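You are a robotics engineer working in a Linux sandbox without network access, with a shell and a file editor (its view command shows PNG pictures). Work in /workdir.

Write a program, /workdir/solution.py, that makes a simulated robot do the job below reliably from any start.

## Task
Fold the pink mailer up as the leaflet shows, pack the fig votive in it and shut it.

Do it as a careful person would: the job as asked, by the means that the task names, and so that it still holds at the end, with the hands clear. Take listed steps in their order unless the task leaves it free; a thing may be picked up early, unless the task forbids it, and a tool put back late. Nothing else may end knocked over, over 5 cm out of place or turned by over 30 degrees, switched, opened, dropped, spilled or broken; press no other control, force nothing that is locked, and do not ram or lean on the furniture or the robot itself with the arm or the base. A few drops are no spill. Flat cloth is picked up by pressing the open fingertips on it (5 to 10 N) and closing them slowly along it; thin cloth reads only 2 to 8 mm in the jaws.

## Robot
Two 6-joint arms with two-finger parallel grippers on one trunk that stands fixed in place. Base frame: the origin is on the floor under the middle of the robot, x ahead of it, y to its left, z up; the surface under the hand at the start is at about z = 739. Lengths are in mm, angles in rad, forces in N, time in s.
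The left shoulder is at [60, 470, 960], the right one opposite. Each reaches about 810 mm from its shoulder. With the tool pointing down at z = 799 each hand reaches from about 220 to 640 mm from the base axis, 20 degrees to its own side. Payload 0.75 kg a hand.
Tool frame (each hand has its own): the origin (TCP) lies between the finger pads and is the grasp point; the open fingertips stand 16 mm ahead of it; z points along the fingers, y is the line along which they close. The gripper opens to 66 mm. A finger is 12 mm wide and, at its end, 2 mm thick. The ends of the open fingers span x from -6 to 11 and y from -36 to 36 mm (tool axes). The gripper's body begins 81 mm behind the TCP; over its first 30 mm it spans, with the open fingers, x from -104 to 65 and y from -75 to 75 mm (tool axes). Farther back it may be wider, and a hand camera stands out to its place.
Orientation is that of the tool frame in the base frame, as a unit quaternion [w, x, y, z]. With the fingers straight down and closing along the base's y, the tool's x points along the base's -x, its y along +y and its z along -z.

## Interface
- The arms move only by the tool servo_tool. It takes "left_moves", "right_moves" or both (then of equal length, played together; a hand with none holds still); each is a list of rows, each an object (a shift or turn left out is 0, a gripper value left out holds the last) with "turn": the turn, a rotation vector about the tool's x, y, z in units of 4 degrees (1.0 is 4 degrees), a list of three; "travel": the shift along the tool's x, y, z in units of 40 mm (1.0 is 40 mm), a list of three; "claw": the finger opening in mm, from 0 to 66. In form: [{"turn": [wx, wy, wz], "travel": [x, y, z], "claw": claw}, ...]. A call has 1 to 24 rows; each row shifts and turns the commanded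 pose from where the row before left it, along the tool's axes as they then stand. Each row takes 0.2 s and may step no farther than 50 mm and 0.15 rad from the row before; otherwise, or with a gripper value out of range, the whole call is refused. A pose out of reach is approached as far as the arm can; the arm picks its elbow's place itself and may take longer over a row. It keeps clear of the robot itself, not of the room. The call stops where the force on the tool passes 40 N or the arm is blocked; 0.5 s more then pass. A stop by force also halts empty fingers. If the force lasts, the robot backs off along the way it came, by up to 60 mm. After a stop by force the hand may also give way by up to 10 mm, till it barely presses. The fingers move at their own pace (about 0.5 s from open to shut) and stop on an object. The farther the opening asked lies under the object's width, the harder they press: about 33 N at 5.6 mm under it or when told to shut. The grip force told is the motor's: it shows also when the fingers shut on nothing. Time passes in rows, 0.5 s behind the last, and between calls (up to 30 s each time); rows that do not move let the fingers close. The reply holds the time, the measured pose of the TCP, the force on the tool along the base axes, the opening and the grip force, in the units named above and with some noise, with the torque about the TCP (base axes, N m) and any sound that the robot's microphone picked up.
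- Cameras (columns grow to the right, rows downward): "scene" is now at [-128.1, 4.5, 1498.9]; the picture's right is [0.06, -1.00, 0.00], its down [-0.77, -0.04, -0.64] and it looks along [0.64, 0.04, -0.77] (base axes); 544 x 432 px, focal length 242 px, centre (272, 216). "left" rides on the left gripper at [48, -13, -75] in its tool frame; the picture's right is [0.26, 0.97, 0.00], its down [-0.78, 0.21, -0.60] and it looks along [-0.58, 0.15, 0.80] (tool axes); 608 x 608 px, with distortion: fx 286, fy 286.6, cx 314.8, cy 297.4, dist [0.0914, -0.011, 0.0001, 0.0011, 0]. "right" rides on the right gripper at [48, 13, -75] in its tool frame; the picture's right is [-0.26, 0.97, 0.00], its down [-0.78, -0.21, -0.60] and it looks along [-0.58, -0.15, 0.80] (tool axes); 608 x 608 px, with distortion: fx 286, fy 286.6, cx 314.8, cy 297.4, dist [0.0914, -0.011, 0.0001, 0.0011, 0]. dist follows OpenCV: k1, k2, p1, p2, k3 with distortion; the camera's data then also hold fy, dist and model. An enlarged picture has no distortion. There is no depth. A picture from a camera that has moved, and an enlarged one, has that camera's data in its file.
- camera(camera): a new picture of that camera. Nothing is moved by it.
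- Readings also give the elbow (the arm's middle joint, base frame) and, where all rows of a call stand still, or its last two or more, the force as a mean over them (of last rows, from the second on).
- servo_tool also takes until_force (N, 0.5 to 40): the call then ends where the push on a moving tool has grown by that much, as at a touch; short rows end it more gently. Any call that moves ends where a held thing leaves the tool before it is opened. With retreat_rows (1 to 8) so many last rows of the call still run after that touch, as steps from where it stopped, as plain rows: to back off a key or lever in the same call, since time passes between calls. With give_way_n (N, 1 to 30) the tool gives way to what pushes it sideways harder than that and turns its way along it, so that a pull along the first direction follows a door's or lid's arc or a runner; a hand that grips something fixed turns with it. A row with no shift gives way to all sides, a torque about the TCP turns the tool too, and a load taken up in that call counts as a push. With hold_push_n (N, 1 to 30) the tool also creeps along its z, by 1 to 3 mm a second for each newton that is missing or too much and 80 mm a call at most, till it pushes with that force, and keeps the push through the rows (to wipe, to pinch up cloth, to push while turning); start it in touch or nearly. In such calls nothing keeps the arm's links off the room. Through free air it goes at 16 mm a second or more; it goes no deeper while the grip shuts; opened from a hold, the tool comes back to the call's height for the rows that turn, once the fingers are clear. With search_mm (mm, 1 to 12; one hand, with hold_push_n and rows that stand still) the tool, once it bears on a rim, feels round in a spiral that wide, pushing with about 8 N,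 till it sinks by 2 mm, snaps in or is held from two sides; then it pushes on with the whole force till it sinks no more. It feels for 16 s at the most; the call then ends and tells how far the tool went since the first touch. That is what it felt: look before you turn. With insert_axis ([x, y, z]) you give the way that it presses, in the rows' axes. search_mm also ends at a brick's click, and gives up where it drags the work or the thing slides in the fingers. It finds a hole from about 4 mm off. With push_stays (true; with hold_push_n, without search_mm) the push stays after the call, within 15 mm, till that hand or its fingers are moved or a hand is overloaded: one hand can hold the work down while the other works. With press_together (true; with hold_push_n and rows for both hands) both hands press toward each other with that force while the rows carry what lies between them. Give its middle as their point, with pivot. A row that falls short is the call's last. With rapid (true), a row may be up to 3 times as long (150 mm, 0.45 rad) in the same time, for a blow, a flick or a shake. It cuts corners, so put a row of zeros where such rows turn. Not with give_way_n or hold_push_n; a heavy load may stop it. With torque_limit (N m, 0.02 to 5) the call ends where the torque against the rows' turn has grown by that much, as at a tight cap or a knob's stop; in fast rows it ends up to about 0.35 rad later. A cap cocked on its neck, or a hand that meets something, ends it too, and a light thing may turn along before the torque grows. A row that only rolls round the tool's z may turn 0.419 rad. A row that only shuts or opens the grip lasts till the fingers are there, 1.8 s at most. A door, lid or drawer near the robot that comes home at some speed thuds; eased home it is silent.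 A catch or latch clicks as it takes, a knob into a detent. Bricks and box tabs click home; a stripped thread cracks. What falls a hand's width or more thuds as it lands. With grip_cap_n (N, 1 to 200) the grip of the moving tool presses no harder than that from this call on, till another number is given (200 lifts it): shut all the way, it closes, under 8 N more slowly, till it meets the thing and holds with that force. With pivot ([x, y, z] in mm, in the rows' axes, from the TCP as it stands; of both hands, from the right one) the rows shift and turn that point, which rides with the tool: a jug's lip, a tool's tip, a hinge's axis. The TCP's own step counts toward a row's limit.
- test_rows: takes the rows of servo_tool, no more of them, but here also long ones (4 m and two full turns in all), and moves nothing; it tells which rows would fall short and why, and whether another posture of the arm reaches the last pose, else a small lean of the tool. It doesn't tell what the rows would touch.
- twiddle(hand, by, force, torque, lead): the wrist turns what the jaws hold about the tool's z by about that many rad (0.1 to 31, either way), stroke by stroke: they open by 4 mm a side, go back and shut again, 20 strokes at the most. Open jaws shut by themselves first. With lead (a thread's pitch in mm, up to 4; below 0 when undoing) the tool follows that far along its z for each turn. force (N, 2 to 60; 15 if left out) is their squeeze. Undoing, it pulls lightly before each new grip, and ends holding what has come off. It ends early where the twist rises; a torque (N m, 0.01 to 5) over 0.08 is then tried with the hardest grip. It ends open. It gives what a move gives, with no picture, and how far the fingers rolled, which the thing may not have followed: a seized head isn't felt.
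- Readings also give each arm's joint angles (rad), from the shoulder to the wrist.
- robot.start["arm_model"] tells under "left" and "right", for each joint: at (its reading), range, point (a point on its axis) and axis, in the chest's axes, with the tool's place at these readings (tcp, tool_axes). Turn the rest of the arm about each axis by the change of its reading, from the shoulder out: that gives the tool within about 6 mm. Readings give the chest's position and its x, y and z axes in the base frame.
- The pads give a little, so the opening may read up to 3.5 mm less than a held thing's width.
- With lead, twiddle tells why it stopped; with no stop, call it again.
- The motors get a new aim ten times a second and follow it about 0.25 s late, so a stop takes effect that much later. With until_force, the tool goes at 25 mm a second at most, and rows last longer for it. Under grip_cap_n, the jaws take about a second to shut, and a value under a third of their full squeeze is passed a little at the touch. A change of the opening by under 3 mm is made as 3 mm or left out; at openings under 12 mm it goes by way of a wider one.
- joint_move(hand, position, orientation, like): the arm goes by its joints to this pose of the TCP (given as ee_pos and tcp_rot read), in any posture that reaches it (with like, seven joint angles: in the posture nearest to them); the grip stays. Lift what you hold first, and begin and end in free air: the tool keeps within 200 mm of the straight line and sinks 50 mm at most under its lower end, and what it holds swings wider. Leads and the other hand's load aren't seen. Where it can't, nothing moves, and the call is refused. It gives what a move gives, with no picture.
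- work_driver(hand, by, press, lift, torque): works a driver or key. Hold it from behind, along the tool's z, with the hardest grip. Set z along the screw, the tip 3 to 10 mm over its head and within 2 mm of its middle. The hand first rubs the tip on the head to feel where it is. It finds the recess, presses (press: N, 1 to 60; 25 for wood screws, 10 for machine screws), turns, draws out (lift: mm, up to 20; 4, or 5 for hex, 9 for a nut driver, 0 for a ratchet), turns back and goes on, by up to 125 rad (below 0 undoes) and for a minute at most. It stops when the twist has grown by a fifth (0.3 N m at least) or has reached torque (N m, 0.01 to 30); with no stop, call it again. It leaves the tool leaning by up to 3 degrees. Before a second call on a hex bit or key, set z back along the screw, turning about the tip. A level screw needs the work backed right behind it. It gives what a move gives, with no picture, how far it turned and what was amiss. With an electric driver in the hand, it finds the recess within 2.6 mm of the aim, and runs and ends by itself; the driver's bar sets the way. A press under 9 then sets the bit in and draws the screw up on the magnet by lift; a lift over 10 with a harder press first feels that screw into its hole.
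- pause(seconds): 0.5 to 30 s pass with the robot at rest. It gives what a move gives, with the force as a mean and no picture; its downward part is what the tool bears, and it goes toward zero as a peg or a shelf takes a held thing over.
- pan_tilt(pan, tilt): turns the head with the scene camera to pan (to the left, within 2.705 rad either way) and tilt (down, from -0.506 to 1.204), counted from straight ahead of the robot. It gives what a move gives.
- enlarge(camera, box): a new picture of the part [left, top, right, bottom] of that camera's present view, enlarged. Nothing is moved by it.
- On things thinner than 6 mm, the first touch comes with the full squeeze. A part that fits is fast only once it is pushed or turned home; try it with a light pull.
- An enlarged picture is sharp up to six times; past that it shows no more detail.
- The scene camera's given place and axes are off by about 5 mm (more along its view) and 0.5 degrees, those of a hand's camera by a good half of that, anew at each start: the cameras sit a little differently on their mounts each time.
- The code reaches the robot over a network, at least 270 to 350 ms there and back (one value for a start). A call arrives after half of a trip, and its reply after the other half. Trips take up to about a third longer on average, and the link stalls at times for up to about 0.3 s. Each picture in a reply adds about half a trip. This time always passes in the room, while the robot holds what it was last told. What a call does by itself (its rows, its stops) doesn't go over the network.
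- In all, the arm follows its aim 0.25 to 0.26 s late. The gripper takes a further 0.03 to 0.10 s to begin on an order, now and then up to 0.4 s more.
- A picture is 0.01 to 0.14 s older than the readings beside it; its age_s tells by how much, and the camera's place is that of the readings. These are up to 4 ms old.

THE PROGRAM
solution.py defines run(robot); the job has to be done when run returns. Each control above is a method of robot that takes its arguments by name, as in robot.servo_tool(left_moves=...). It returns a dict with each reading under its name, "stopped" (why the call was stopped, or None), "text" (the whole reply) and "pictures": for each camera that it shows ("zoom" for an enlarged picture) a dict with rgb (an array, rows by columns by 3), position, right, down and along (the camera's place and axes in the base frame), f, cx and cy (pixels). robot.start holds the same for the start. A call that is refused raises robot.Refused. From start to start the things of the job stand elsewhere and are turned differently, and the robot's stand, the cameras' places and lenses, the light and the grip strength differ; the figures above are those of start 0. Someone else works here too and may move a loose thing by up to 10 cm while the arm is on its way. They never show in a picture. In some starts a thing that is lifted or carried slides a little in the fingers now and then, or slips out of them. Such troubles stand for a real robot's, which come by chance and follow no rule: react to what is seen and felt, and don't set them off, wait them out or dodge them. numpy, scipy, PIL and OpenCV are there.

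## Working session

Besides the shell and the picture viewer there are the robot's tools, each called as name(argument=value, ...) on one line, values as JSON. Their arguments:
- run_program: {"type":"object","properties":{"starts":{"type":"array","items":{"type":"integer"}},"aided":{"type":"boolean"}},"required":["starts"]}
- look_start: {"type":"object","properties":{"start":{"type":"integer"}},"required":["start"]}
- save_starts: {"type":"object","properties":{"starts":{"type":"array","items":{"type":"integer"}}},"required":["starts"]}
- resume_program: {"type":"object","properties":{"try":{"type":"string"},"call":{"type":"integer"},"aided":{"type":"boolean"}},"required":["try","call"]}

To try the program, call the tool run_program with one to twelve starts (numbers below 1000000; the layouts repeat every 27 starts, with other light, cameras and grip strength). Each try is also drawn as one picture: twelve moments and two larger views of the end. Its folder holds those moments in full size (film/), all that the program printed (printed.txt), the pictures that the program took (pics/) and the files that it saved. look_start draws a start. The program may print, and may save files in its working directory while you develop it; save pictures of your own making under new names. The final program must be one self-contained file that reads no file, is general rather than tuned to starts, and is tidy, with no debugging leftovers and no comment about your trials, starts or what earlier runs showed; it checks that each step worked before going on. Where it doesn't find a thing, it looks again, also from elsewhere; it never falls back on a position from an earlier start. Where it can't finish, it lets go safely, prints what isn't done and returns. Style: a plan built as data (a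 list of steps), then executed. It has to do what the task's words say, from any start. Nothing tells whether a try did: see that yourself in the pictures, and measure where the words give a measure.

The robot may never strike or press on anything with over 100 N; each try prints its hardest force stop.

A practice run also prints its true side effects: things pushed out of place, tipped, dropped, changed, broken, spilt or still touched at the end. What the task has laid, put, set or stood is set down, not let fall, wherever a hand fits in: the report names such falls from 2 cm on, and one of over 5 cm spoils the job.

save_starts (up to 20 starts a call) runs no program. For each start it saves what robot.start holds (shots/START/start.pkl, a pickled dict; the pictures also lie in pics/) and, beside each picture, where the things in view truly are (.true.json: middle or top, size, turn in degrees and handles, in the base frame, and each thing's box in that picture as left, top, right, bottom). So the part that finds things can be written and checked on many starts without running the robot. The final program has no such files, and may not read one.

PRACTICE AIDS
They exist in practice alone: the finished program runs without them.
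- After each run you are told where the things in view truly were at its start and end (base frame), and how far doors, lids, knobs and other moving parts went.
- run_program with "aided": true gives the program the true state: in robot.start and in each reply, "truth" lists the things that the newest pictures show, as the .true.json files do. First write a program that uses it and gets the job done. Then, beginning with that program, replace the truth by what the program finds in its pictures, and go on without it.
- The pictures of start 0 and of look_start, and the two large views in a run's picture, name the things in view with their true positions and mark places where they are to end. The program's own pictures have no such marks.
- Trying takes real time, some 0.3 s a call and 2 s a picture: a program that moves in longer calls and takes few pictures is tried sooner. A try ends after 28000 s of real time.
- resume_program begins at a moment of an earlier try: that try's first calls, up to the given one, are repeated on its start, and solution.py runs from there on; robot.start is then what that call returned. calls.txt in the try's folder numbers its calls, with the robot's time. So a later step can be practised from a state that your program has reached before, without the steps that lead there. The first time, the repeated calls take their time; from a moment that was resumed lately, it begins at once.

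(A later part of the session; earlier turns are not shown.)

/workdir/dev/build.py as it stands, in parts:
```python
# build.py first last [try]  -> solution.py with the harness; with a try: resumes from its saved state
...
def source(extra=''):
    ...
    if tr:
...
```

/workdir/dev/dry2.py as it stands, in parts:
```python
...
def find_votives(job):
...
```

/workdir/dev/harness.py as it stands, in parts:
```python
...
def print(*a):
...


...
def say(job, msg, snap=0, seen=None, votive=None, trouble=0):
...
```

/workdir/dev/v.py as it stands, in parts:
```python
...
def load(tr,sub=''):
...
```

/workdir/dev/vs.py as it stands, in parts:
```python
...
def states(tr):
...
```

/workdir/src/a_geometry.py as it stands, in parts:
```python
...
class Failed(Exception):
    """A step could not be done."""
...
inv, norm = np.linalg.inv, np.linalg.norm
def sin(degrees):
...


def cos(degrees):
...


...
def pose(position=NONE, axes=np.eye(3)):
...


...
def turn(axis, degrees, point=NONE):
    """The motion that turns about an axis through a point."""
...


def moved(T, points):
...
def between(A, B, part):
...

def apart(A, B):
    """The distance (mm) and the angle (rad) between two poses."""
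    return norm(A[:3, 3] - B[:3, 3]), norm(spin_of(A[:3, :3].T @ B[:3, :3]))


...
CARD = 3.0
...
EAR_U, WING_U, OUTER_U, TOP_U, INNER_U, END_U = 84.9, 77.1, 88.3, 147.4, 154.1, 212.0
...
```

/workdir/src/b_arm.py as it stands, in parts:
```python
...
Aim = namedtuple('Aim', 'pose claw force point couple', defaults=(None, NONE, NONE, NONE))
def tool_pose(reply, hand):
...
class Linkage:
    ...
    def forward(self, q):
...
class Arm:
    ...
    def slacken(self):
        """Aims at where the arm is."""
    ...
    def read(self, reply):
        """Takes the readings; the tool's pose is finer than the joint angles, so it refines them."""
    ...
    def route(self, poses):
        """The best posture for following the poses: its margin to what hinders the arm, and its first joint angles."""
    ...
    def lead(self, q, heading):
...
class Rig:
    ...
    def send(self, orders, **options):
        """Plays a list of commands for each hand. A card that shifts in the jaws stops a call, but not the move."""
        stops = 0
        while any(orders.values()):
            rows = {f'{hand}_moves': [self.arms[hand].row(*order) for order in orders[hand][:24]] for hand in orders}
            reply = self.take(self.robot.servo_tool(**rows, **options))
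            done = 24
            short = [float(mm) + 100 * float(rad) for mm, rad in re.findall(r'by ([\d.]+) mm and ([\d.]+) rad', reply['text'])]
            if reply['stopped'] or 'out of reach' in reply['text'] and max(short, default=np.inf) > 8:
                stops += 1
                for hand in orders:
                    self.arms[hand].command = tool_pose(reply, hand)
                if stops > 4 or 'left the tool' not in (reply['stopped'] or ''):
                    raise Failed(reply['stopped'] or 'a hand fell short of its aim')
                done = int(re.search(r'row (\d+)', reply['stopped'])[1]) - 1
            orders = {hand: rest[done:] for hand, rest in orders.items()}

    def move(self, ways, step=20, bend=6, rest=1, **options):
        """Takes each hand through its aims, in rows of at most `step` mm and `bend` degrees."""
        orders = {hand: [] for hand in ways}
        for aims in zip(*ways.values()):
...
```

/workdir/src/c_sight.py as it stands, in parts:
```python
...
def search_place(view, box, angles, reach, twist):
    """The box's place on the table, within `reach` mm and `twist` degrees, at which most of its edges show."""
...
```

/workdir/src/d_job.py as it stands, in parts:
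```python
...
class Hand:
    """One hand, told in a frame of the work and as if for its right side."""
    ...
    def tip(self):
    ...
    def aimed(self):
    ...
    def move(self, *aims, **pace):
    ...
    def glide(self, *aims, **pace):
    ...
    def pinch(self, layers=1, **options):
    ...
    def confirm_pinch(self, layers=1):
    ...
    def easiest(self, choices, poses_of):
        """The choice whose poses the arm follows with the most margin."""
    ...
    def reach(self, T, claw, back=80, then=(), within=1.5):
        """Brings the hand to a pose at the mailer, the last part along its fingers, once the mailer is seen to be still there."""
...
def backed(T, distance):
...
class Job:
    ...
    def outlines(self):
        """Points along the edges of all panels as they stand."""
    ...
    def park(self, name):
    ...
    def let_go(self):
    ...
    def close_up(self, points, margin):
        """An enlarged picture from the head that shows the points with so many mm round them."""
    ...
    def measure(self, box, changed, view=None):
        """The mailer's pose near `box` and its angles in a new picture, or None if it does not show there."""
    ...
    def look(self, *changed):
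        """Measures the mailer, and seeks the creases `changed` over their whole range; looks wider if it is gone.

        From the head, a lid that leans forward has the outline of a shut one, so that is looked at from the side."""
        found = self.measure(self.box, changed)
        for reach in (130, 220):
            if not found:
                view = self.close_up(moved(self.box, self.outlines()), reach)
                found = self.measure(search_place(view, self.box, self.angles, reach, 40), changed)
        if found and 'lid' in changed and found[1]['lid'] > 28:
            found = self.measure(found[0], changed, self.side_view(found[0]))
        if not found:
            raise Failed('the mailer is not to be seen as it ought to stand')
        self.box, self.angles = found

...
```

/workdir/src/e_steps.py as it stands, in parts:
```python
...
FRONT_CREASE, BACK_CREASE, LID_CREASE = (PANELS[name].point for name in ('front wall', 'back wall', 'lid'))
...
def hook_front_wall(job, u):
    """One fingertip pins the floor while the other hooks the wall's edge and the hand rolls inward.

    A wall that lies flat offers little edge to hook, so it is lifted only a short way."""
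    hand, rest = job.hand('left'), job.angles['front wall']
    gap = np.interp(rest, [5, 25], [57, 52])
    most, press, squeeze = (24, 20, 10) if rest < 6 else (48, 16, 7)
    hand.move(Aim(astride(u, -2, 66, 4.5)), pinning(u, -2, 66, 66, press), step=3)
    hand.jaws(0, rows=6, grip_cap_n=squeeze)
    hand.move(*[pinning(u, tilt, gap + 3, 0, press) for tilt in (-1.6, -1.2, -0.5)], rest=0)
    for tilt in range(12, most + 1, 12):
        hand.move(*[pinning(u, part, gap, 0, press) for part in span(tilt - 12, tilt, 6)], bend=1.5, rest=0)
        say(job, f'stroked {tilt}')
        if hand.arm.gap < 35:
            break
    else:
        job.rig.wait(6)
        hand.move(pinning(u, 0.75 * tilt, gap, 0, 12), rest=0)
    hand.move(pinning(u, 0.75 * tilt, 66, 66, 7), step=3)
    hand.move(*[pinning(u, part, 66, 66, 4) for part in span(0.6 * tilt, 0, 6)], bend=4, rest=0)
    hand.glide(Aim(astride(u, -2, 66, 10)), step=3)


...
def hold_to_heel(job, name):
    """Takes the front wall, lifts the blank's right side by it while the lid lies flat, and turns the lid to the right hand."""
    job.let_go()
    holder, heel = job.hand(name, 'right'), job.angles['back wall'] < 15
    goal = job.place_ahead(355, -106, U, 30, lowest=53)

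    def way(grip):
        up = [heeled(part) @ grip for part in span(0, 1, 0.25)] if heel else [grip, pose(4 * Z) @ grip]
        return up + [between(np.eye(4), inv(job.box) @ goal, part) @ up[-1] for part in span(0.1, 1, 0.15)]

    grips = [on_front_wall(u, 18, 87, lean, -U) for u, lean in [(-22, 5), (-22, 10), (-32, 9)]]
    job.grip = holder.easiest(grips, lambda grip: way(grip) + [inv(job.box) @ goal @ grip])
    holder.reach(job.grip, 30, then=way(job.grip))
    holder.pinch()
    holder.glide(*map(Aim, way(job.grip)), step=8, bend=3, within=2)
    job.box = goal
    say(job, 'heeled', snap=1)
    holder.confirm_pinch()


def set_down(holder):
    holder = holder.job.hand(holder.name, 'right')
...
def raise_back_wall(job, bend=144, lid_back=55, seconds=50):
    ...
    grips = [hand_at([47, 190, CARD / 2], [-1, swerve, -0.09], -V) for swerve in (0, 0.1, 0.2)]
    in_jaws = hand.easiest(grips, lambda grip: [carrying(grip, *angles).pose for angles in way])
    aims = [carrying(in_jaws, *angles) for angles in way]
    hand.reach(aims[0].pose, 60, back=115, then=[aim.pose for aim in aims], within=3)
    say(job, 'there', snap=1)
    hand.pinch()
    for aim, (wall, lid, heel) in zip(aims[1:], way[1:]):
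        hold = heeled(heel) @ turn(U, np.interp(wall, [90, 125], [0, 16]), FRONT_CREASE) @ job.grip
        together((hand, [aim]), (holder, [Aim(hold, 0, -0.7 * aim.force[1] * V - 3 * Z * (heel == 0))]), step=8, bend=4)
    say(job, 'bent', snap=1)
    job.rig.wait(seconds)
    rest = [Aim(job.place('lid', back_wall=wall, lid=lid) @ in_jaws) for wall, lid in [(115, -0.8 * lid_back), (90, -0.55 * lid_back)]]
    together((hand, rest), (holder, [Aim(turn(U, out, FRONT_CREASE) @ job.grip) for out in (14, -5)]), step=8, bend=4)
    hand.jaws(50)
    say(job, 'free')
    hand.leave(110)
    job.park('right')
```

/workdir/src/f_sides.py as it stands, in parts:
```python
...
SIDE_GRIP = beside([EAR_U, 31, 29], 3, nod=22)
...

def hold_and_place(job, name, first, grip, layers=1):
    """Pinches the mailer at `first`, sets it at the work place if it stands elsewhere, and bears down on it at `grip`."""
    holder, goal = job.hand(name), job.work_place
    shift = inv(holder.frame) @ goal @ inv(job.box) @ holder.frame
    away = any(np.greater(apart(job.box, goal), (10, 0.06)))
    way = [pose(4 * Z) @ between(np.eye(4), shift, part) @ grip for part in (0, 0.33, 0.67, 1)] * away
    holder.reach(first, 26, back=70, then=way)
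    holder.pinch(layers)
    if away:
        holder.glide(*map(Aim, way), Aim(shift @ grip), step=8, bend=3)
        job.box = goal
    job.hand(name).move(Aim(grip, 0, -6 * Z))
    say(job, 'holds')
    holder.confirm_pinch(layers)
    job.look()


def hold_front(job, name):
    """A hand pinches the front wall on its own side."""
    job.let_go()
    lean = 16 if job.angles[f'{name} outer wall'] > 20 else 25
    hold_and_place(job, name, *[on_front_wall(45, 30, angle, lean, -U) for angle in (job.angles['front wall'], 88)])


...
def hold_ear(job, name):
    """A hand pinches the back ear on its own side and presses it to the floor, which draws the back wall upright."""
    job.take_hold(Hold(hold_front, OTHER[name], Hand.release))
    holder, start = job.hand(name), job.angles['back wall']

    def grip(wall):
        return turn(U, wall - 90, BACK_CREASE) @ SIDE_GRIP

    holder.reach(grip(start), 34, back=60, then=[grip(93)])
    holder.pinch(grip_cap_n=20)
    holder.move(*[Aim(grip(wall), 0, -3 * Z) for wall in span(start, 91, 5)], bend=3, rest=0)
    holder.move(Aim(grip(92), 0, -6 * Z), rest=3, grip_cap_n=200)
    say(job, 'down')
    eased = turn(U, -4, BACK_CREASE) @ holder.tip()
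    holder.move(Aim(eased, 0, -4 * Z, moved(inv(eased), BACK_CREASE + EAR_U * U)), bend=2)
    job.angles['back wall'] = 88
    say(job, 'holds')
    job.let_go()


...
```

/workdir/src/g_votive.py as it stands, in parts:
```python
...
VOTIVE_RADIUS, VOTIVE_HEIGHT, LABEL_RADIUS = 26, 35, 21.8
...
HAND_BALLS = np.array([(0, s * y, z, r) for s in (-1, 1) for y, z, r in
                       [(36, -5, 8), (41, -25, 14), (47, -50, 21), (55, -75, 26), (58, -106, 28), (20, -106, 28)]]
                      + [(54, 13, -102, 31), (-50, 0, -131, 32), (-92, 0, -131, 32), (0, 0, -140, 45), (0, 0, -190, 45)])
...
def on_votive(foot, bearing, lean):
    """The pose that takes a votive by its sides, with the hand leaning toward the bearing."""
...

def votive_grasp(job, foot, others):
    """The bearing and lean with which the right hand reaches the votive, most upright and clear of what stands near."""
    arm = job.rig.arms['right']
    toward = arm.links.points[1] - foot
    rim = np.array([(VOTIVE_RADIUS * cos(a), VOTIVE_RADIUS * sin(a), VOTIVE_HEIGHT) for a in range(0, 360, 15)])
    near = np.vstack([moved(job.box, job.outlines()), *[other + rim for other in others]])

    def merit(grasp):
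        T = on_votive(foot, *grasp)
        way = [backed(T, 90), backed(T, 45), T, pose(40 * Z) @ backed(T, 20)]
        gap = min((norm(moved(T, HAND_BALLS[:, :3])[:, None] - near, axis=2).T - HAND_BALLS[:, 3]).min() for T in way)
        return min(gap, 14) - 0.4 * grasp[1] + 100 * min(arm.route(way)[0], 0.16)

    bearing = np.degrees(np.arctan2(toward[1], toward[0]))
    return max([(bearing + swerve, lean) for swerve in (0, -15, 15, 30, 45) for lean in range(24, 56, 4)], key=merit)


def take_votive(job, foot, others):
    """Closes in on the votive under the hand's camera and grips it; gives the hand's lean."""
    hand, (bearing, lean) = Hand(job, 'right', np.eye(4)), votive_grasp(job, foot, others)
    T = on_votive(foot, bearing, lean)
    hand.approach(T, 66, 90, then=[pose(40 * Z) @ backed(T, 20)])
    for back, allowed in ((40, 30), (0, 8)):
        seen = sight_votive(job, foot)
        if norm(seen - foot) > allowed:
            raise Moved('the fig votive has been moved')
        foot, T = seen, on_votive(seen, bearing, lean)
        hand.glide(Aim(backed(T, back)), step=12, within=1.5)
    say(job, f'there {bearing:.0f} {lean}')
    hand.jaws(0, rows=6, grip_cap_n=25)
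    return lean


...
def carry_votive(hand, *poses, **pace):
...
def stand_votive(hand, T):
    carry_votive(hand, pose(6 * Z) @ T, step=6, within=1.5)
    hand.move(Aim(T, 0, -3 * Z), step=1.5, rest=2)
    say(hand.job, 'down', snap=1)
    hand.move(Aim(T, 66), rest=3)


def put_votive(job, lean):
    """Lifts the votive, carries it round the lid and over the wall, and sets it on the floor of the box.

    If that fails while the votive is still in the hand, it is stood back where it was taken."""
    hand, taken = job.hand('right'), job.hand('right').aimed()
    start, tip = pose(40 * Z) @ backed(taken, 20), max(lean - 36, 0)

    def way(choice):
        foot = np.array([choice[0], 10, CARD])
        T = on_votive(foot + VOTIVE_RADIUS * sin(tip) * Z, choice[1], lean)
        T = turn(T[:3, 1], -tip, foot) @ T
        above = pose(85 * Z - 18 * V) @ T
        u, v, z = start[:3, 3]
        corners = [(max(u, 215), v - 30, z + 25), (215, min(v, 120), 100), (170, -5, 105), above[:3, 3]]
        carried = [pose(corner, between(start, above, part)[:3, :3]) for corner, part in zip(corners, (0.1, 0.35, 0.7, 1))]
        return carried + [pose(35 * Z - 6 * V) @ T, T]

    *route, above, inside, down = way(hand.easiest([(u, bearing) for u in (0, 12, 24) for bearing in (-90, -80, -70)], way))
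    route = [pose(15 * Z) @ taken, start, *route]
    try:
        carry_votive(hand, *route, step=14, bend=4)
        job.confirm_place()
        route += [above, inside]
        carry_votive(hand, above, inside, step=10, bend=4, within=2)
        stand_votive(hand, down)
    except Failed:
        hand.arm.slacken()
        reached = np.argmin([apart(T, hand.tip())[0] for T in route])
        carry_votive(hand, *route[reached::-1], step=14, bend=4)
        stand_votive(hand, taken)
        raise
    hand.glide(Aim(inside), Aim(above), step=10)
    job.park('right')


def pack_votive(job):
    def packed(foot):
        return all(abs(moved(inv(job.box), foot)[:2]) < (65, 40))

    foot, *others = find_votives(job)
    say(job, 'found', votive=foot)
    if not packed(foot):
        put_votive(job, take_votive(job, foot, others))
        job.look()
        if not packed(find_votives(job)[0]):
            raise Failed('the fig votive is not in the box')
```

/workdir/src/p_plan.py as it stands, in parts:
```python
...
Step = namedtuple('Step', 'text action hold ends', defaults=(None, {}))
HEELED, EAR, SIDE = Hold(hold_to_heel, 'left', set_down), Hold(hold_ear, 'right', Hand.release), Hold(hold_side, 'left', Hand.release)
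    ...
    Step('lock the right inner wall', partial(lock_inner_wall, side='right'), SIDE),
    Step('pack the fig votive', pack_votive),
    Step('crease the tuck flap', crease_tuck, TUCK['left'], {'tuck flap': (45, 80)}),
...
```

```bash
cd /workdir; sed -n '/== 13/,$p' runs/071_start11/trace.txt | cut -c1-210; ls runs/071_start11 | head -20; cat dev/vt4.py; cat dev/vs.py
```

```text
== 13 raise the right outer wall (294, 710s)
  holds box 1,-1,0 -1/0 Li=1 Rfe=80 |l -44,-58,31 e1,-1,0 r0,0,0 F-3,-3,7 g2 
  under box -2,1,9 1/6 |l -49,-58,37 e0,0,1 r0,0,0 F3,1,-3 g2 |r 176,-25,33 e0,0,-1 r0,0,0 F2,-4,4 g66 
  up box -3,0,0 1/0 Rfe=89 Ro=88 Rt=7 Ri=6 |l -47,-58,31 e-2,0,0 r0,0,0 F-6,-3,8 g2 |r 50,-24,121 e0,1,2 r0,0,0 F8,-7,0 g66 
  end box 0,-1,0 0/0 Ro=43 
== 14 lock the left inner wall (321, 763s)
  down box 0,0,0 0/0 b=92 lid=-26 Rbe=91 Rt=1 Ri=1 |l -43,-59,31 e-1,0,-1 r0,0,0 F-2,1,8 g2 |r 85,31,35 e0,1,7 r0,0,0 F-9,8,4 g2 
  holds box 0,-1,4 0/4 f=92 b=84 |l -43,-59,31 e-1,0,-1 r0,0,0 F-2,0,9 g2 |r 85,33,45 e0,-1,8 r0,0,0 F9,-6,0 g2 
  seen 479 0.68 err -1,4,-2 Ro-4 Rfe-7 b-5 f+7
  seen 478 0.69 err -1,4,-2 Ro-4 Rfe-8 b-5 f+7
  seen 475 0.68 err -1,4,-2 Ro-4 Rfe-7 b-5 f+7
  seen 445 0.67 err -1,4,-2 Ro-5 Rfe-8 b-5 f+7
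  seen 477 0.68 err -1,4,-3 Ro-4 Rfe-7 b-5 f+6
  seen 448 0.68 err -1,4,-2 Ro-4 Rfe-8 b-5 f+7
TROUBLE the mailer is not to be seen as it ought to stand ['take_hold:742', 'hold_ear:1176', 'let_go:750']
  TROUBLE the mailer is not to be seen as it ought to stand box -3,0,10 1/6 f=85 |r 84,34,46 e-1,0,9 r0,0,0 F4,-3,0 g2 
  holds box 2,-2,0 0/0 f=87 b=78 Lo=40 Rbe=89 |l -44,-60,33 e1,-2,1 r0,0,-1 F-2,-2,7 g2 
  down box 1,-1,0 -1/0 b=92 |l -44,-59,33 e1,-2,1 r0,0,0 F-2,-3,10 g2 |r 86,31,29 e1,1,1 r0,0,1 F-11,9,1 g2 
  holds box 1,-2,0 -1/0 b=88 |l -44,-59,33 e1,-2,1 r0,0,0 F-1,-1,10 g2 |r 87,32,31 e1,-1,0 r0,0,0 F7,-4,5 g2 
  seen 460 0.97 err 1,3,-1 
  over box 1,-5,0 3/0 Lo=90 Lt=98 Li=60 Rbe=91 |l -75,-6,15 e0,2,3 r0,0,0 F-7,-3,4 g28 |r 84,34,30 e0,0,0 r0,0,0 F2,-2,6 g2 
  squeezed box 1,-5,0 3/0 f=85 Lt=70 Li=110 |l -84,-6,16 e1,2,4 r0,-1,1 F6,4,-1 g9 |r 84,34,30 e1,0,0 r0,0,0 F3,-2,8 g2 
   [372 heard click, click]
  slid box 1,-5,0 3/0 f=87 Lt=81 Li=100 |l -84,-6,10 e1,2,3 r0,-1,0 F3,1,12 g9 |r 84,34,30 e0,0,-1 r0,0,0 F2,-2,6 g2 
  seen 390 0.96 err 1,3,0 
  end box -1,-3,3 0/2 
== 15 lock the right inner wall (376, 870s)
  holds box 2,-1,3 0/2 Rbe=89 |l -83,32,28 e1,1,-1 r0,0,0 F0,-1,7 g8 
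  seen 438 0.94 err -2,3,2 lid+5
  over box 0,-2,0 -2/0 Ro=90 Rt=99 Ri=58 |l -84,33,28 e1,2,-1 r0,0,0 F-3,-3,10 g9 |r 76,-3,16 e0,5,4 r0,0,0 F10,-4,6 g29 
  squeezed box 0,-3,0 -2/0 Lt=82 Rt=72 Ri=108 |l -84,33,28 e0,1,-1 r0,0,0 F-2,-2,9 g9 |r 85,-4,17 e0,4,5 r0,1,-1 F-6,7,1 g8 
   [399 heard click, click]
  slid box 0,-3,0 -2/0 Li=98 Rt=81 Ri=99 |l -84,33,28 e1,1,-1 r0,0,0 F-1,-2,8 g9 |r 86,-6,7 e1,2,0 r0,0,0 F-1,0,11 g9 
  seen 361 0.95 err -1,2,1 lid+4
  end box 1,-2,2 -1/1 f=89 
== 16 pack the fig votive (403, 921s)
found 579,-16,746 err [ 5.4  4.7 -3.5]
label [576.6 -14.3 780.8] 22.5 575,-18,749 err [ 1.6  2.2 -0.8]
label [574.6 -18.4 783.5] 22.0 574,-19,749 err [ 1.   1.2 -0.4]
  there -109 40 box -1,-2,0 0/0 b=89 |r 69,194,27 e0,-1,1 r0,0,0 F8,-12,3 g66 
   [425 right short: that pose from this posture; short by 17.0 mm and 0.052 rad)]
  down box 0,-2,0 0/0 fig 69,196,50/3 |r 62,199,52 e-7,3,25 r2,1,0 F3,-4,3 g49 
TROUBLE a hand fell short of its aim ['pack_votive:1407', 'put_votive:1385', 'carry_votive:1355', 'glide:644', 'glide:384', 'move:378']
  TROUBLE a hand fell short of its aim box 0,-2,0 0/0 fig 68,197,27/0 |r 61,199,53 e-8,4,27 r2,1,0 F2,-3,1 g66 
found 584,-8,746 err [ 5.5  4.8 -3.5]
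label [583.2  -7.4 780.8] 22.5 580,-11,749 err [ 2.1  1.5 -0.6]
label [580.  -11.3 783.7] 21.8 580,-11,749 err [ 1.5  0.9 -0.5]
  there -124 40 box -56,-29,34 -8/37 lid=-28 |r 62,203,26 e0,0,0 r0,0,0 F-9,12,-4 g66 
   [455 right short:  that pose from this posture; short by 9.0 mm and 0.017 rad)]
  down box -53,-4,52 -8/69 fig 70,205,46/2 lid=-24 |r 63,210,44 e0,7,18 r1,0,-1 F3,-2,2 g48 
TROUBLE a hand fell short of its aim ['pack_votive:1407', 'put_votive:1385', 'carry_votive:1355', 'glide:644', 'glide:384', 'move:378']
  TROUBLE a hand fell short of its aim box -53,-4,53 -8/69 fig 70,205,29/6 |r 61,211,47 e-1,8,20 r2,0,-1 F3,-3,0 g66 
  seen 435 0.01 err 59,11,7 
  seen 363 0.09 err 48,-16,18 
  seen 461 0.20 err -21,79,-2 
  seen 484 0.21 err -19,75,2 
  seen 467 0.19 err -19,76,2 
  seen 458 0.20 err -20,90,2 
FAILED the mailer is not to be seen as it ought to stand
SUM f=89 b=90 lid=-24 tuck=0 Llidw=1 Lo=90 Lt=83 Li=96 Rlidw=-2 Ro=90 Rt=81 Ri=98
calls.txt
film
film.png
log.pkl
pics
printed.txt
solution.py
states.pkl
trace.txt
from vs import *
import sys
tr=sys.argv[1];L,P=load(tr);S=states(tr);job=S[max(S)][1]
for i,(n,k,r) in list(enumerate(L))[int(sys.argv[2]):int(sys.argv[3])]:
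    B,a=true_state(r.get('truth'));s=''
    if 'left_ee_pos' in r:
        for h,arm in job.rig.arms.items():
            arm.read(r);T=inv(job.box)@arm.tip()
            if T[2,3]<200: s+='%s %s F%s g%.0f'%(h[0],T[:3,3].round(),(job.box[:3,:3].T@arm.force).round(),arm.gap)
    print(i,n,r.get('t'),{short(n):x for n,x in a.items() if n in sys.argv[4].split(',')},s,r.get('heard') or '')
# cases(run): the last close-up of each step with the job's state
from v import *
class Fake: pass
def states(tr):
    d=glob.glob('/workdir/runs/%s'%tr)[0];return {k:(n,thaw(b,Fake())) for k,(n,b) in pickle.load(open(d+'/states.pkl','rb')).items()}
def shots(tr):
    L,P=load(tr);S=states(tr);job=S[max(S)][1];ang=dict.fromkeys(PANELS,0.);at={}
    for i,(n,k,r) in enumerate(L):
        B,a=true_state(r.get('truth'));ang.update({n:x for n,x in a.items() if n in PANELS})
        if B is not None: box=job.to_mine@B
        at[i]=(box,dict(ang))
    out=[]
    for p in P:
        if p['n']=='enlarge':
            step=max(k for k in S if S[k][0]<p['i']+min(s[0] for s in S.values()))
            out.append(dict(i=p['i'],step=step,pic=p['pic'],corr=job.correction,box=at[p['i']][0],ang=at[p['i']][1],job=S[step][1]))
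    return out
```

```bash
cd /workdir; sed -n '/== 6/,$p' runs/071_start13/trace.txt | cut -c1-210; sed -n '/== 5/,/== 6/p' runs/071_start12/trace.txt | cut -c1-200
```

```text
== 6 set the front wall (175, 335s)
  bent box 0,0,0 -1/0 f=140 Lfe=-7 Rfe=-7 |l 26,-43,14 e1,-2,1 r1,-1,0 F-13,-3,12 g2 
  end box -1,0,0 0/0 Lfe=-1 
== 7 raise the back wall (193, 417s)
   [200 stop: row 16 (left hand): the held thing left the tool; the commanded ]
  heeled box -55,-24,0 59/0 f=83 Rfe=-1 |l -44,-57,74 e-1,1,0 r0,0,0 F0,1,1 g0 
TROUBLE the left hand does not hold the card ['take_hold:742', 'hold_to_heel:1047']
  TROUBLE the left hand does not hold the card box -55,-24,0 59/0 |l -44,-57,74 e-1,1,0 r0,0,0 F0,1,1 g0 
  seen 379 0.04 err 58,-46,-59 lid+46 b+122
  seen 390 0.07 err 24,-48,-51 lid+52 b+122
  seen 315 0.12 err -72,-4,-89 lid+58 b+104
  seen 412 0.15 err -40,4,-79 lid+61 b+116
  seen 445 0.11 err -81,80,-95 lid+31 b+75
  seen 296 0.16 err -81,68,-95 lid+31 b+75
FAILED the mailer is not to be seen as it ought to stand
SUM f=83 b=0 lid=0 tuck=-0 Llidw=1 Lo=0 Lt=-0 Li=0 Rlidw=0 Ro=0 Rt=0 Ri=0
== 5 lift the front wall (113, 201s)
  stroked 12 box 0,0,0 0/0 f=14 |l -24,-84,10 e1,-3,1 r0,-1,0 F15,-3,14 g59 
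  stroked 24 box -1,-1,0 0/0 f=0 |l -28,-68,7 e-3,11,-8 r1,0,0 F3,6,16 g18 
  rests 2 box 0,0,0 0/0 |l -24,-90,5 e0,0,-3 r0,0,0 F-1,1,-5 g66 
  stroked 12 box 0,0,0 0/0 f=15 |l -27,-83,10 e-2,-1,1 r0,0,0 F4,-1,17 g61 
  stroked 24 box 0,0,0 0/0 f=28 |l -27,-81,16 e-2,-1,1 r0,0,0 F-6,0,25 g61 
  rests 12 box 0,0,0 0/0 f=12 |l -25,-90,9 e0,-1,0 r0,0,0 F0,1,-5 g66 
  stroked 12 box -1,0,0 0/0 f=27 |l -25,-83,10 e0,-2,1 r0,0,0 F3,-4,9 g57 
  stroked 24 box -1,0,0 0/0 f=38 |l -26,-81,15 e-1,-3,0 r0,-1,0 F1,-3,17 g55 
  stroked 36 box -1,0,0 0/0 f=50 |l -25,-79,20 e0,-3,0 r1,-1,-1 F-13,-2,22 g54 
  stroked 48 box -1,0,0 0/0 f=61 |l -25,-75,24 e0,-3,0 r1,-1,0 F-16,-5,22 g54 
  rests 34 box -1,0,0 0/0 f=34 |l -26,-88,8 e-1,-1,-1 r0,0,0 F2,0,-5 g66 
  stroked 12 box -1,0,0 0/0 f=64 |l -25,-72,7 e0,7,-2 r1,0,0 F14,3,10 g32 
  rests 35 box 0,0,0 0/0 f=35 |l -25,-87,9 e0,-1,0 r0,0,0 F-1,0,-5 g66 
  stroked 12 box 0,-1,0 0/0 f=63 |l -27,-73,7 e-2,6,-2 r1,0,0 F1,2,8 g33 
  rests 35 box 0,0,0 0/0 f=35 |l -26,-85,7 e-1,1,-2 r0,0,0 F-2,1,-4 g66 
  stroked 12 box 0,0,0 0/0 f=65 |l -24,-72,7 e1,7,-2 r1,-1,0 F12,3,8 g32 
  rests 36 box 0,0,0 0/0 f=35 |l -23,-87,9 e1,-1,0 r0,0,0 F-1,1,-4 g66 
TROUBLE the front wall does not stay up []
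  TROUBLE the front wall does not stay up box 0,0,0 0/0 |l -25,-86,9 e0,0,0 r0,0,0 F3,-1,0 g66 
  stroked 12 box 0,0,0 0/0 f=67 |l -42,-71,7 e-2,8,-2 r1,0,0 F6,4,9 g29 
  rests 37 box 0,0,0 0/0 f=36 |l -39,-87,9 e1,0,0 r0,0,0 F-1,1,-4 g66 
   [222 stop: row 7 (left hand): the held thing left the tool; the commanded p]
   [225 stop: row 3 (left hand): the held thing left the tool; the commanded p]
  wedged box -1,-7,0 0/0 f=86 |l -42,-63,4 e-2,-8,0 r0,0,0 F9,-5,3 g3 
  end box 0,0,0 0/0 
== 6 set the front wall (235, 479s)
```

```bash
cd /workdir/dev; cat > t1.py <<'E'
from vs import *
L,P=load('071_start11');S=states('071_start11');job=S[max(S)][1]
arm=job.rig.arms['right']
for i in range(419,434):
    n,k,r=L[i]
    if 'right_ee_pos' in r:
        arm.read(r);T=inv(job.box)@arm.tip()
        print(i,n,len(k.get('right_moves',[])),T[:3,3].round(),arm.q.round(2),r['right_ee_pos'],[l for l in r['text'].split('\n') if 'reach' in l or 'command' in l])
print(arm.links.range.T)
print(L[425][2]['text'][:900])
E
python t1.py
```

```text
419 servo_tool 5 [ 71. 193.  27.] [ 0.61  1.13  0.77  0.61  0.75 -0.98] [575.5, -17.5, 781.1] []
420 servo_tool 6 [ 70. 193.  28.] [ 0.61  1.13  0.77  0.61  0.75 -0.98] [575.6, -17.0, 781.1] []
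421 servo_tool 3 [ 71. 191.  34.] [ 0.61  1.12  0.77  0.6   0.77 -0.96] [573.9, -18.1, 788.2] []
422 servo_tool 5 [ 85. 189.  78.] [ 0.59  0.99  0.89  0.6   0.78 -0.97] [571.8, -32.1, 831.6] []
423 servo_tool 11 [217. 159. 105.] [ 0.41  0.6   1.55  0.87  0.62 -1.35] [543.1, -163.5, 858.2] []
424 servo_tool 5 [215. 118. 101.] [ 0.52  0.47  1.83  1.01  0.28 -1.24] [500.7, -160.0, 853.6] []
425 servo_tool 11 [193.  59. 102.] [ 0.71  0.36  2.02  1.    0.01 -0.96] [439.5, -138.9, 854.5] ["right hand out of reach, approached as far as the arm can: row 6 (row 6: the arm can't take that pose from this posture; short by 17.0 mm and 0.052 rad)"]
426 servo_tool 6 [211. 122. 121.] [ 0.53  0.43  1.83  1.04  0.27 -1.26] [503.4, -157.1, 873.6] []
427 servo_tool 5 [211. 161. 132.] [ 0.42  0.55  1.55  0.87  0.62 -1.34] [544.3, -157.8, 884.6] []
428 servo_tool 11 [ 78. 193. 112.] [ 0.59  0.94  0.89  0.6   0.78 -0.96] [575.0, -26.2, 865.2] []
429 servo_tool 5 [ 64. 200.  72.] [ 0.61  1.07  0.77  0.59  0.77 -0.94] [581.6, -11.7, 825.6] []
430 servo_tool 3 [ 63. 200.  67.] [ 0.61  1.08  0.76  0.61  0.76 -0.97] [581.6, -10.3, 820.3] []
431 servo_tool 6 [ 64. 197.  52.] [ 0.61  1.1   0.76  0.61  0.75 -0.98] [579.3, -11.3, 805.0] []
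432 servo_tool 4 [ 63. 198.  53.] [ 0.61  1.11  0.75  0.62  0.76 -0.98] [580.1, -10.2, 806.3] []
433 servo_tool 3 [ 62. 199.  57.] [ 0.61  1.11  0.74  0.61  0.76 -0.97] [581.2, -9.0, 810.1] []
[[-3.05 -1.82  0.03 -3.05 -1.83 -3.05]
 [ 3.05  1.22  3.11  3.05  2.2   3.05]]
t: 959.4
left_ee_pos: [339.8, 378.7, 1039.8]
left_tcp_rot: [0.079, 0.504, 0.86, 0.001]
left_wrist_force: [1.7, -0.7, -0.6]
left_torque: [0.0, -0.09, 0.01]
left_finger_gap: 25.4
left_grasp_force: 0.2
left_joint angles: [0.291, -0.311, 0.0, 1.972, 0.035, 1.326, -0.775]
left_elbow: [25.9, 480.0, 1263.9]
right_ee_pos: [439.5, -138.9, 854.5]
right_tcp_rot: [0.339, -0.31, 0.878, 0.138]
right_wrist_force: [6.1, 4.6, -5.2]
right_torque: [-0.03, 0.12, 0.17]
right_finger_gap: 48.9
right_grasp_force: 27.2
right_joint angles: [0.714, 0.363, 0.0, 2.025, 1.0, 0.01, -0.963]
right_elbow: [182.1, -364.1, 1219.1]
right hand out of reach, approached as far as the arm can: row 6 (row 6: the arm can't take that pose from this posture; short by 17.0 mm and 0.052 rad)
right joints allow a turn about the tool's z of: [5.934, -6.109]
chest position: [0.1, 0.0, 959.9]
chest axes: [[1.0, 0.0, 0.0], [0.0, 1.0, 0.0]
```

```bash
cd /workdir/dev; cat > t1.py <<'E'
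from vs import *
S=states('071_start11');job=S[16][1]
arm=job.rig.arms['right']
print(job.box[:3,3],{k:round(v) for k,v in job.angles.items() if 'lid' in k or 'tuck' in k or 'back wall' in k})
for foot in (np.array([575,-18,749.]),np.array([580,-11,749.])):
    toward = arm.links.points[1] - foot
    near = moved(job.box, job.outlines())
    b0=np.degrees(np.arctan2(toward[1], toward[0]))
    for sw in (0,15,30,45,60,75):
        s=''
        for lean in range(28,64,4):
            T = on_votive(foot, b0+sw,lean)
            way = [backed(T, 90), backed(T, 45), T, pose(40 * Z) @ backed(T, 20)]
            gap = min((norm(moved(T, HAND_BALLS[:, :3])[:, None] - near, axis=2).T - HAND_BALLS[:, 3]).min() for T in way)
            s+=' %d:%3.0f/%.2f'%(lean,gap,arm.route(way)[0])
        print(round(b0+sw),s)
E
python t1.py
```

```text
[381.58  55.52 739.84] {'back wall': 86, 'lid': -22, 'tuck flap': 0, 'left lid wing': 0, 'right lid wing': 0}
-139  28:-22/-0.01 32:-23/0.19 36:-18/0.31 40:-17/0.31 44:-18/0.17 48:-20/0.02 52:-20/-0.09 56:-19/-0.05 60:-17/0.08
-124  28:-15/-inf 32:-18/0.12 36:-22/0.25 40:-21/0.33 44:-22/0.33 48:-20/0.25 52:-19/0.22 56:-18/0.18 60:-23/0.23
-109  28: -3/-inf 32: -7/-inf 36: -6/0.03 40: -4/0.13 44: -4/0.20 48: -4/0.23 52: -3/0.25 56: -2/0.24 60: -1/0.22
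-94  28:  9/-inf 32:  9/-inf 36:  8/-inf 40:  9/-inf 44: 10/-inf 48: 12/-inf 52: 15/-inf 56: 18/-inf 60: 20/-inf
-79  28: 21/-inf 32: 23/-inf 36: 25/-inf 40: 27/-inf 44: 30/-inf 48: 33/-inf 52: 37/-inf 56: 40/-inf 60: 43/-inf
-64  28: 23/-inf 32: 28/-inf 36: 35/-inf 40: 41/-inf 44: 48/-inf 48: 55/-inf 52: 58/-inf 56: 61/-inf 60: 64/-inf
-139  28:-25/-inf 32:-22/0.04 36:-23/0.20 40:-21/0.30 44:-21/0.19 48:-20/0.04 52:-17/-0.14 56:-19/-0.08 60:-16/0.05
-124  28:-17/-inf 32:-18/-0.05 36:-22/0.13 40:-22/0.23 44:-21/0.30 48:-23/0.27 52:-24/0.23 56:-23/0.18 60:-20/0.21
-109  28: -1/-inf 32: -5/-inf 36: -7/-inf 40: -6/-0.00 44: -4/0.08 48: -5/0.13 52: -5/0.16 56: -3/0.16 60: -3/0.15
-94  28: 12/-inf 32: 14/-inf 36: 13/-inf 40: 13/-inf 44: 13/-inf 48: 14/-inf 52: 17/-inf 56: 19/-inf 60: 22/-inf
-79  28: 26/-inf 32: 27/-inf 36: 28/-inf 40: 30/-inf 44: 32/-inf 48: 35/-inf 52: 38/-inf 56: 41/-inf 60: 45/-inf
-64  28: 28/-inf 32: 32/-inf 36: 37/-inf 40: 44/-inf 44: 51/-inf 48: 57/-inf 52: 60/-inf 56: 64/-inf 60: 67/-inf
```

```bash
cd /workdir; for d in runs/06[5-9]_* runs/07*_*; do f=$d/trace.txt; [ -f $f ] || f=$d/printed.txt; r=$(grep -o 'rests [0-9]*' $f | cut -d' ' -f2 | tr '\n' ' '); [ -n "$r" ] && echo "$d $r $(grep wedged $f | cut -c1-40)"; done; grep -h -A2 '== 14' runs/071*/trace.txt | grep -v == | cut -c1-170 | grep -v '^--'
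```

```text
runs/065_start2 10 49    wedged box 1,0,0 0/0 f=86 |l 40,-57,3 
runs/071_start11 13 35 38    wedged box -1,0,0 0/0 f=85 |l 39,-58,5
runs/071_start12 2 12 34 35 35 36 37    wedged box -1,-7,0 0/0 f=86 |l -42,-63
runs/071_start13 12 35 45    wedged box -1,0,0 -1/0 f=87 |l 25,-58,
runs/071_start14 13 35 36 37    wedged box 0,0,0 0/0 f=86 |l -25,-58,4
runs/071_start15 12 34 53    wedged box 0,-1,0 -1/0 f=86 |l -41,-58
runs/071_start17 13 35 36 40    wedged box 0,-3,0 0/0 f=86 |l -25,-60,
  down box 0,0,0 0/0 b=92 lid=-26 Rbe=91 Rt=1 Ri=1 |l -43,-59,31 e-1,0,-1 r0,0,0 F-2,1,8 g2 |r 85,31,35 e0,1,7 r0,0,0 F-9,8,4 g2 
  holds box 0,-1,4 0/4 f=92 b=84 |l -43,-59,31 e-1,0,-1 r0,0,0 F-2,0,9 g2 |r 85,33,45 e0,-1,8 r0,0,0 F9,-6,0 g2 
  down box 1,-1,0 -1/0 b=92 Ri=1 |l -43,-58,30 e0,-2,-1 r0,0,0 F-1,-1,8 g2 |r 87,30,28 e2,-1,0 r0,0,0 F-8,6,-2 g2 
  holds box 1,-1,0 -1/0 b=88 |l -43,-58,30 e0,-3,-1 r0,0,-1 F-1,0,9 g2 |r 87,31,30 e1,0,0 r0,-1,0 F7,-4,7 g2 
  down box 1,-1,0 0/0 b=92 Ri=1 |l -44,-59,30 e-1,0,-2 r0,1,0 F0,1,9 g2 |r 86,27,26 e1,-3,-2 r0,-1,1 F-10,5,-2 g2 
  holds box 1,-1,0 -1/0 b=88 |l -43,-59,30 e-1,-1,-2 r0,1,0 F-1,1,9 g2 |r 87,28,28 e1,-1,0 r0,0,1 F7,-4,5 g2 
  down box 2,-1,0 0/0 b=92 Ri=1 |l -44,-58,31 e0,0,0 r0,0,0 F-3,-1,8 g2 |r 88,30,28 e3,0,0 r0,0,0 F-7,6,0 g2 
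  holds box 2,-1,0 0/0 b=89 |l -43,-58,31 e0,0,0 r0,0,0 F-2,0,8 g2 |r 88,32,30 e0,-1,0 r0,0,0 F7,-3,5 g2 
  down box 2,0,0 0/0 b=92 Rbe=90 Ri=1 |l -44,-58,31 e0,-1,0 r0,0,0 F-2,-1,10 g2 |r 86,30,28 e1,0,0 r0,0,0 F-6,5,0 g2 
  holds box 2,-1,0 0/0 b=89 |l -44,-58,31 e0,0,0 r0,0,0 F-2,-1,10 g2 |r 87,31,29 e1,-1,0 r0,0,1 F4,-2,4 g2 
```

```bash
cd /workdir; python - <<'E'
import re
def sub(f,a,b):
    s=open(f).read();assert s.count(a)==1,(f,a,s.count(a));open(f,'w').write(s.replace(a,b))
sub('src/b_arm.py','''            done = 24
            short = [float(mm) + 100 * float(rad) for mm, rad in re.findall(r'by ([\\d.]+) mm and ([\\d.]+) rad', reply['text'])]
            if reply['stopped'] or 'out of reach' in reply['text'] and max(short, default=np.inf) > 8:
                stops += 1
                for hand in orders:
                    self.arms[hand].command = tool_pose(reply, hand)
                if stops > 4 or 'left the tool' not in (reply['stopped'] or ''):
                    raise Failed(reply['stopped'] or 'a hand fell short of its aim')
                done = int(re.search(r'row (\\d+)', reply['stopped'])[1]) - 1
''','''            done = 24
            short = [float(mm) + 100 * float(rad) for mm, rad in re.findall(r'by ([\\d.]+) mm and ([\\d.]+) rad', reply['text'])]
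            if reply['stopped']:
                stops += 1
                for hand in orders:
                    self.arms[hand].command = tool_pose(reply, hand)
                if stops > 4 or 'left the tool' not in reply['stopped']:
                    raise Failed(reply['stopped'])
                done = int(re.search(r'row (\\d+)', reply['stopped'])[1]) - 1
            elif 'out of reach' in reply['text'] and max(short, default=np.inf) > 8:
                for arm in map(self.arms.get, orders):
                    arm.command = arm.links.forward(arm.lead(arm.q, arm.heading))
                raise Failed('a hand fell short of its aim')
''')
sub('src/d_job.py','''        for reach in (130, 220):
            if not found:
                view = self.close_up(moved(self.box, self.outlines()), reach)
                found = self.measure(search_place(view, self.box, self.angles, reach, 40), changed)
''','''        for reach, twist in ((130, 70), (220, 180)):
            if not found:
                view = self.close_up(moved(self.box, self.outlines()), reach)
                found = self.measure(search_place(view, self.box, self.angles, reach, twist), changed)
''')
sub('src/e_steps.py','''        if hand.arm.gap < 35:
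            break
''','''        if hand.arm.gap < (35 if rest < 28 else 20):
            break
        gap = min(gap, hand.arm.gap + 3)
''')
sub('src/e_steps.py','''    job.box = goal
    say(job, 'heeled', snap=1)
    holder.confirm_pinch()
''','''    holder.confirm_pinch()
    job.box = goal
    say(job, 'heeled', snap=1)
''')
sub('src/e_steps.py','''3 * Z * (heel == 0))]), step=8, bend=4)
''','''3 * Z * (heel == 0))]), step=8, bend=4)
        hand.confirm_pinch()
        holder.confirm_pinch()
''')
s=open('src/f_sides.py').read()
a=s.index('def hold_and_place');b=s.index('def hold_front')
s=s[:a]+'''def shifting(holder, grip, goal):
    """The poses by which a hand that holds the mailer at `grip` sets it at a new place; none if it stands there."""
    box = holder.job.box
    shift = inv(holder.frame) @ goal @ inv(box) @ holder.frame
    way = [pose(4 * Z) @ between(np.eye(4), shift, part) @ grip for part in (0, 0.33, 0.67, 1)] + [shift @ grip]
    return way if any(np.greater(apart(box, goal), (10, 0.06))) else []


def set_mailer(job, name, grip, goal, layers):
    """The hand that holds the mailer at `grip` sets it at a place and bears down on it."""
    holder = job.hand(name)
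    way = shifting(holder, grip, goal)
    if way:
        holder.glide(*map(Aim, way), step=8, bend=3)
        holder.confirm_pinch(layers)
        job.box = goal
    job.hand(name).move(Aim(grip, 0, -6 * Z))
    say(job, 'holds')
    holder.confirm_pinch(layers)
    job.look()


def hold_and_place(job, name, first, grip, layers=1):
    """Pinches the mailer at `first`, and holds it at `grip` at the work place."""
    holder = job.hand(name)
    holder.reach(first, 26, back=70, then=shifting(holder, grip, job.work_place))
    holder.pinch(layers)
    set_mailer(job, name, grip, job.work_place, layers)


'''+s[b:]
open('src/f_sides.py','w').write(s)
sub('src/f_sides.py','''    holder.move(Aim(eased, 0, -4 * Z, moved(inv(eased), BACK_CREASE + EAR_U * U)), bend=2)
''','''    holder.glide(Aim(eased, 0, -4 * Z, moved(inv(eased), BACK_CREASE + EAR_U * U)), bend=2, within=3)
''')
s=open('src/g_votive.py').read()
a=s.index('def votive_grasp');b=s.index('    T = on_votive(foot, bearing, lean)\n    hand.approach')
s=s[:a]+'''def votive_grasp(job, foot, others):
    """Where the box is to stand, and the bearing and lean with which the right hand then takes the votive.

    The hand is to be as upright as its reach allows, and clear of the box and the other votives."""
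    arm = job.rig.arms['right']
    toward = arm.links.points[1] - foot
    rim = np.array([(VOTIVE_RADIUS * cos(a), VOTIVE_RADIUS * sin(a), VOTIVE_HEIGHT) for a in range(0, 360, 15)])
    choices = []
    for bearing in np.degrees(np.arctan2(toward[1], toward[0])) + np.array([0, -15, 15, 30, 45]):
        for lean in range(24, 56, 4):
            T = on_votive(foot, bearing, lean)
            way = [backed(T, 90), backed(T, 45), T, pose(40 * Z) @ backed(T, 20)]
            balls, ease = np.array([moved(T, HAND_BALLS[:, :3]) for T in way]), min(arm.route(way)[0], 0.16)
            for aside in (0, 40, 70, 100):
                place = job.work_place @ pose(-aside * U)
                near = np.vstack([moved(place, job.outlines()), *[other + rim for other in others]])
                gap = (norm(balls[:, :, None] - near, axis=3).min(2) - HAND_BALLS[:, 3]).min()
                choices.append((min(gap, 14) - 0.4 * lean + 100 * ease - 0.04 * aside, place, bearing, lean))
    return max(choices, key=lambda choice: choice[0])[1:]


def take_votive(job, foot, others):
    """Makes room at the votive, closes in on it under the hand's camera and grips it; gives the hand's lean."""
    hand, (place, bearing, lean) = Hand(job, 'right', np.eye(4)), votive_grasp(job, foot, others)
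    set_mailer(job, 'left', SIDE_GRIP, place, layers=3)
'''+s[b:]
a=s.index('def put_votive');b=s.index('def pack_votive')
s=s[:a]+'''def put_votive(job, lean):
    """Lifts the votive, carries it round the lid and over the wall, and sets it on the floor of the box.

    If that fails while the votive is still in the hand, it is stood back where it was taken."""
    hand = Hand(job, 'right', job.work_place)
    taken = hand.aimed()
    start, tip = pose(40 * Z) @ backed(taken, 20), max(lean - 36, 0)

    def way(spot, bearing, parts):
        foot = np.array([spot, 10, CARD])
        T = on_votive(foot + VOTIVE_RADIUS * sin(tip) * Z, bearing, lean)
        T = turn(T[:3, 1], -tip, foot) @ T
        above = pose(85 * Z - 18 * V) @ T
        u, v, z = start[:3, 3]
        corners = [(max(u, 215), v - 30, z + 25), (215, min(v, 120), 100), (170, -5, 105), above[:3, 3]]
        carried = [pose(corner, between(start, above, part)[:3, :3]) for corner, part in zip(corners, parts)]
        return [start, *carried, pose(35 * Z - 6 * V) @ T, T]

    ways = [way(spot, bearing, parts) for spot in (0, 12, 24) for bearing in (-90, -80, -70)
            for parts in [(0.1, 0.35, 0.7, 1), (0.6, 1, 1, 1)]]
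    *route, above, inside, down = hand.easiest(ways, in_steps)
    route.insert(0, pose(15 * Z) @ taken)
    try:
        carry_votive(hand, *route, step=14, bend=4)
        set_mailer(job, 'left', SIDE_GRIP, job.work_place, layers=3)
        job.let_go()
        above, inside, down = (inv(job.work_place) @ job.box @ T for T in (above, inside, down))
        route += [above, inside]
        carry_votive(hand, above, inside, step=10, bend=4, within=2)
        stand_votive(hand, down)
    except Failed:
        hand.arm.slacken()
        reached = np.argmin([apart(T, hand.tip())[0] for T in route])
        carry_votive(hand, *route[reached::-1], step=14, bend=4)
        stand_votive(hand, taken)
        raise
    hand.glide(Aim(inside), Aim(above), step=10)
    job.park('right')


'''+s[b:]
s=s.replace('''        if not packed(find_votives(job)[0]):
            raise Failed('the fig votive is not in the box')''','''        if not packed(find_votives(job)[0]):
            raise Failed('the fig votive is not in the box')''')
s=s.replace('''    carry_votive(hand, pose(6 * Z) @ T, step=6, within=1.5)
    hand.move(Aim(T, 0, -3 * Z), step=1.5, rest=2)
''','''    """Lowers the votive until it stands, and opens."""
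    carry_votive(hand, pose(6 * Z) @ T, step=6, within=1.5)
    hand.move(Aim(T, 0, -3 * Z), step=1.5, rest=2)
    for _ in range(4):
        if hand.tip()[2, 3] > T[2, 3] + 5 and hand.arm.force[2] < 12:
            hand.move(Aim(pose(-6 * Z) @ hand.aimed(), 0, -3 * Z), step=1.5, rest=2)
''').replace("    hand.move(Aim(T, 66), rest=3)\n","    hand.move(Aim(hand.aimed(), 66), rest=3)\n")
open('src/g_votive.py','w').write(s)
sub('src/a_geometry.py','''def apart(A, B):''','''def in_steps(poses, steps=4):
    """The poses, with further ones evenly between them."""
    return poses[:1] + [between(A, B, (k + 1) / steps) for A, B in zip(poses, poses[1:]) for k in range(steps)]


def apart(A, B):''')
sub('src/p_plan.py',"Step('pack the fig votive', pack_votive),","Step('pack the fig votive', pack_votive, SIDE),")
E
cd dev; for s in 0 1 2 4 7 8; do (timeout 550 python dry2.py 16 16 $s > /tmp/d$s.txt 2>&1 &) ; done; sleep 150; cat /tmp/d?.txt | cut -c1-300; nproc
```

```text
  work [350.  17.]
start 0 [392.  53.] 217 calls 434 s
  work [360.  78.]
start 1 [392. 124.] 217 calls 434 s
    16 pack the fig votive: r fing-1/votives 17; r cam/votives 16
  work [350.  18.]
start 2 [322. 124.] 217 calls 437 s
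  work [350.  17.]
start 4 [392.  53.] 217 calls 435 s
  work [360.  78.]
start 7 [357. 159.] 219 calls 443 s
    16 pack the fig votive: r cam/votives 14
  work [360.  78.]
start 8 [428.  88.] 217 calls 434 s
    16 pack the fig votive: r cam/votives 9
2
```

```bash
cd /workdir; W=votive SNAP=0 python dev/build.py 16 16 071_start11
```

```text
resume 071_start11 call 403
```

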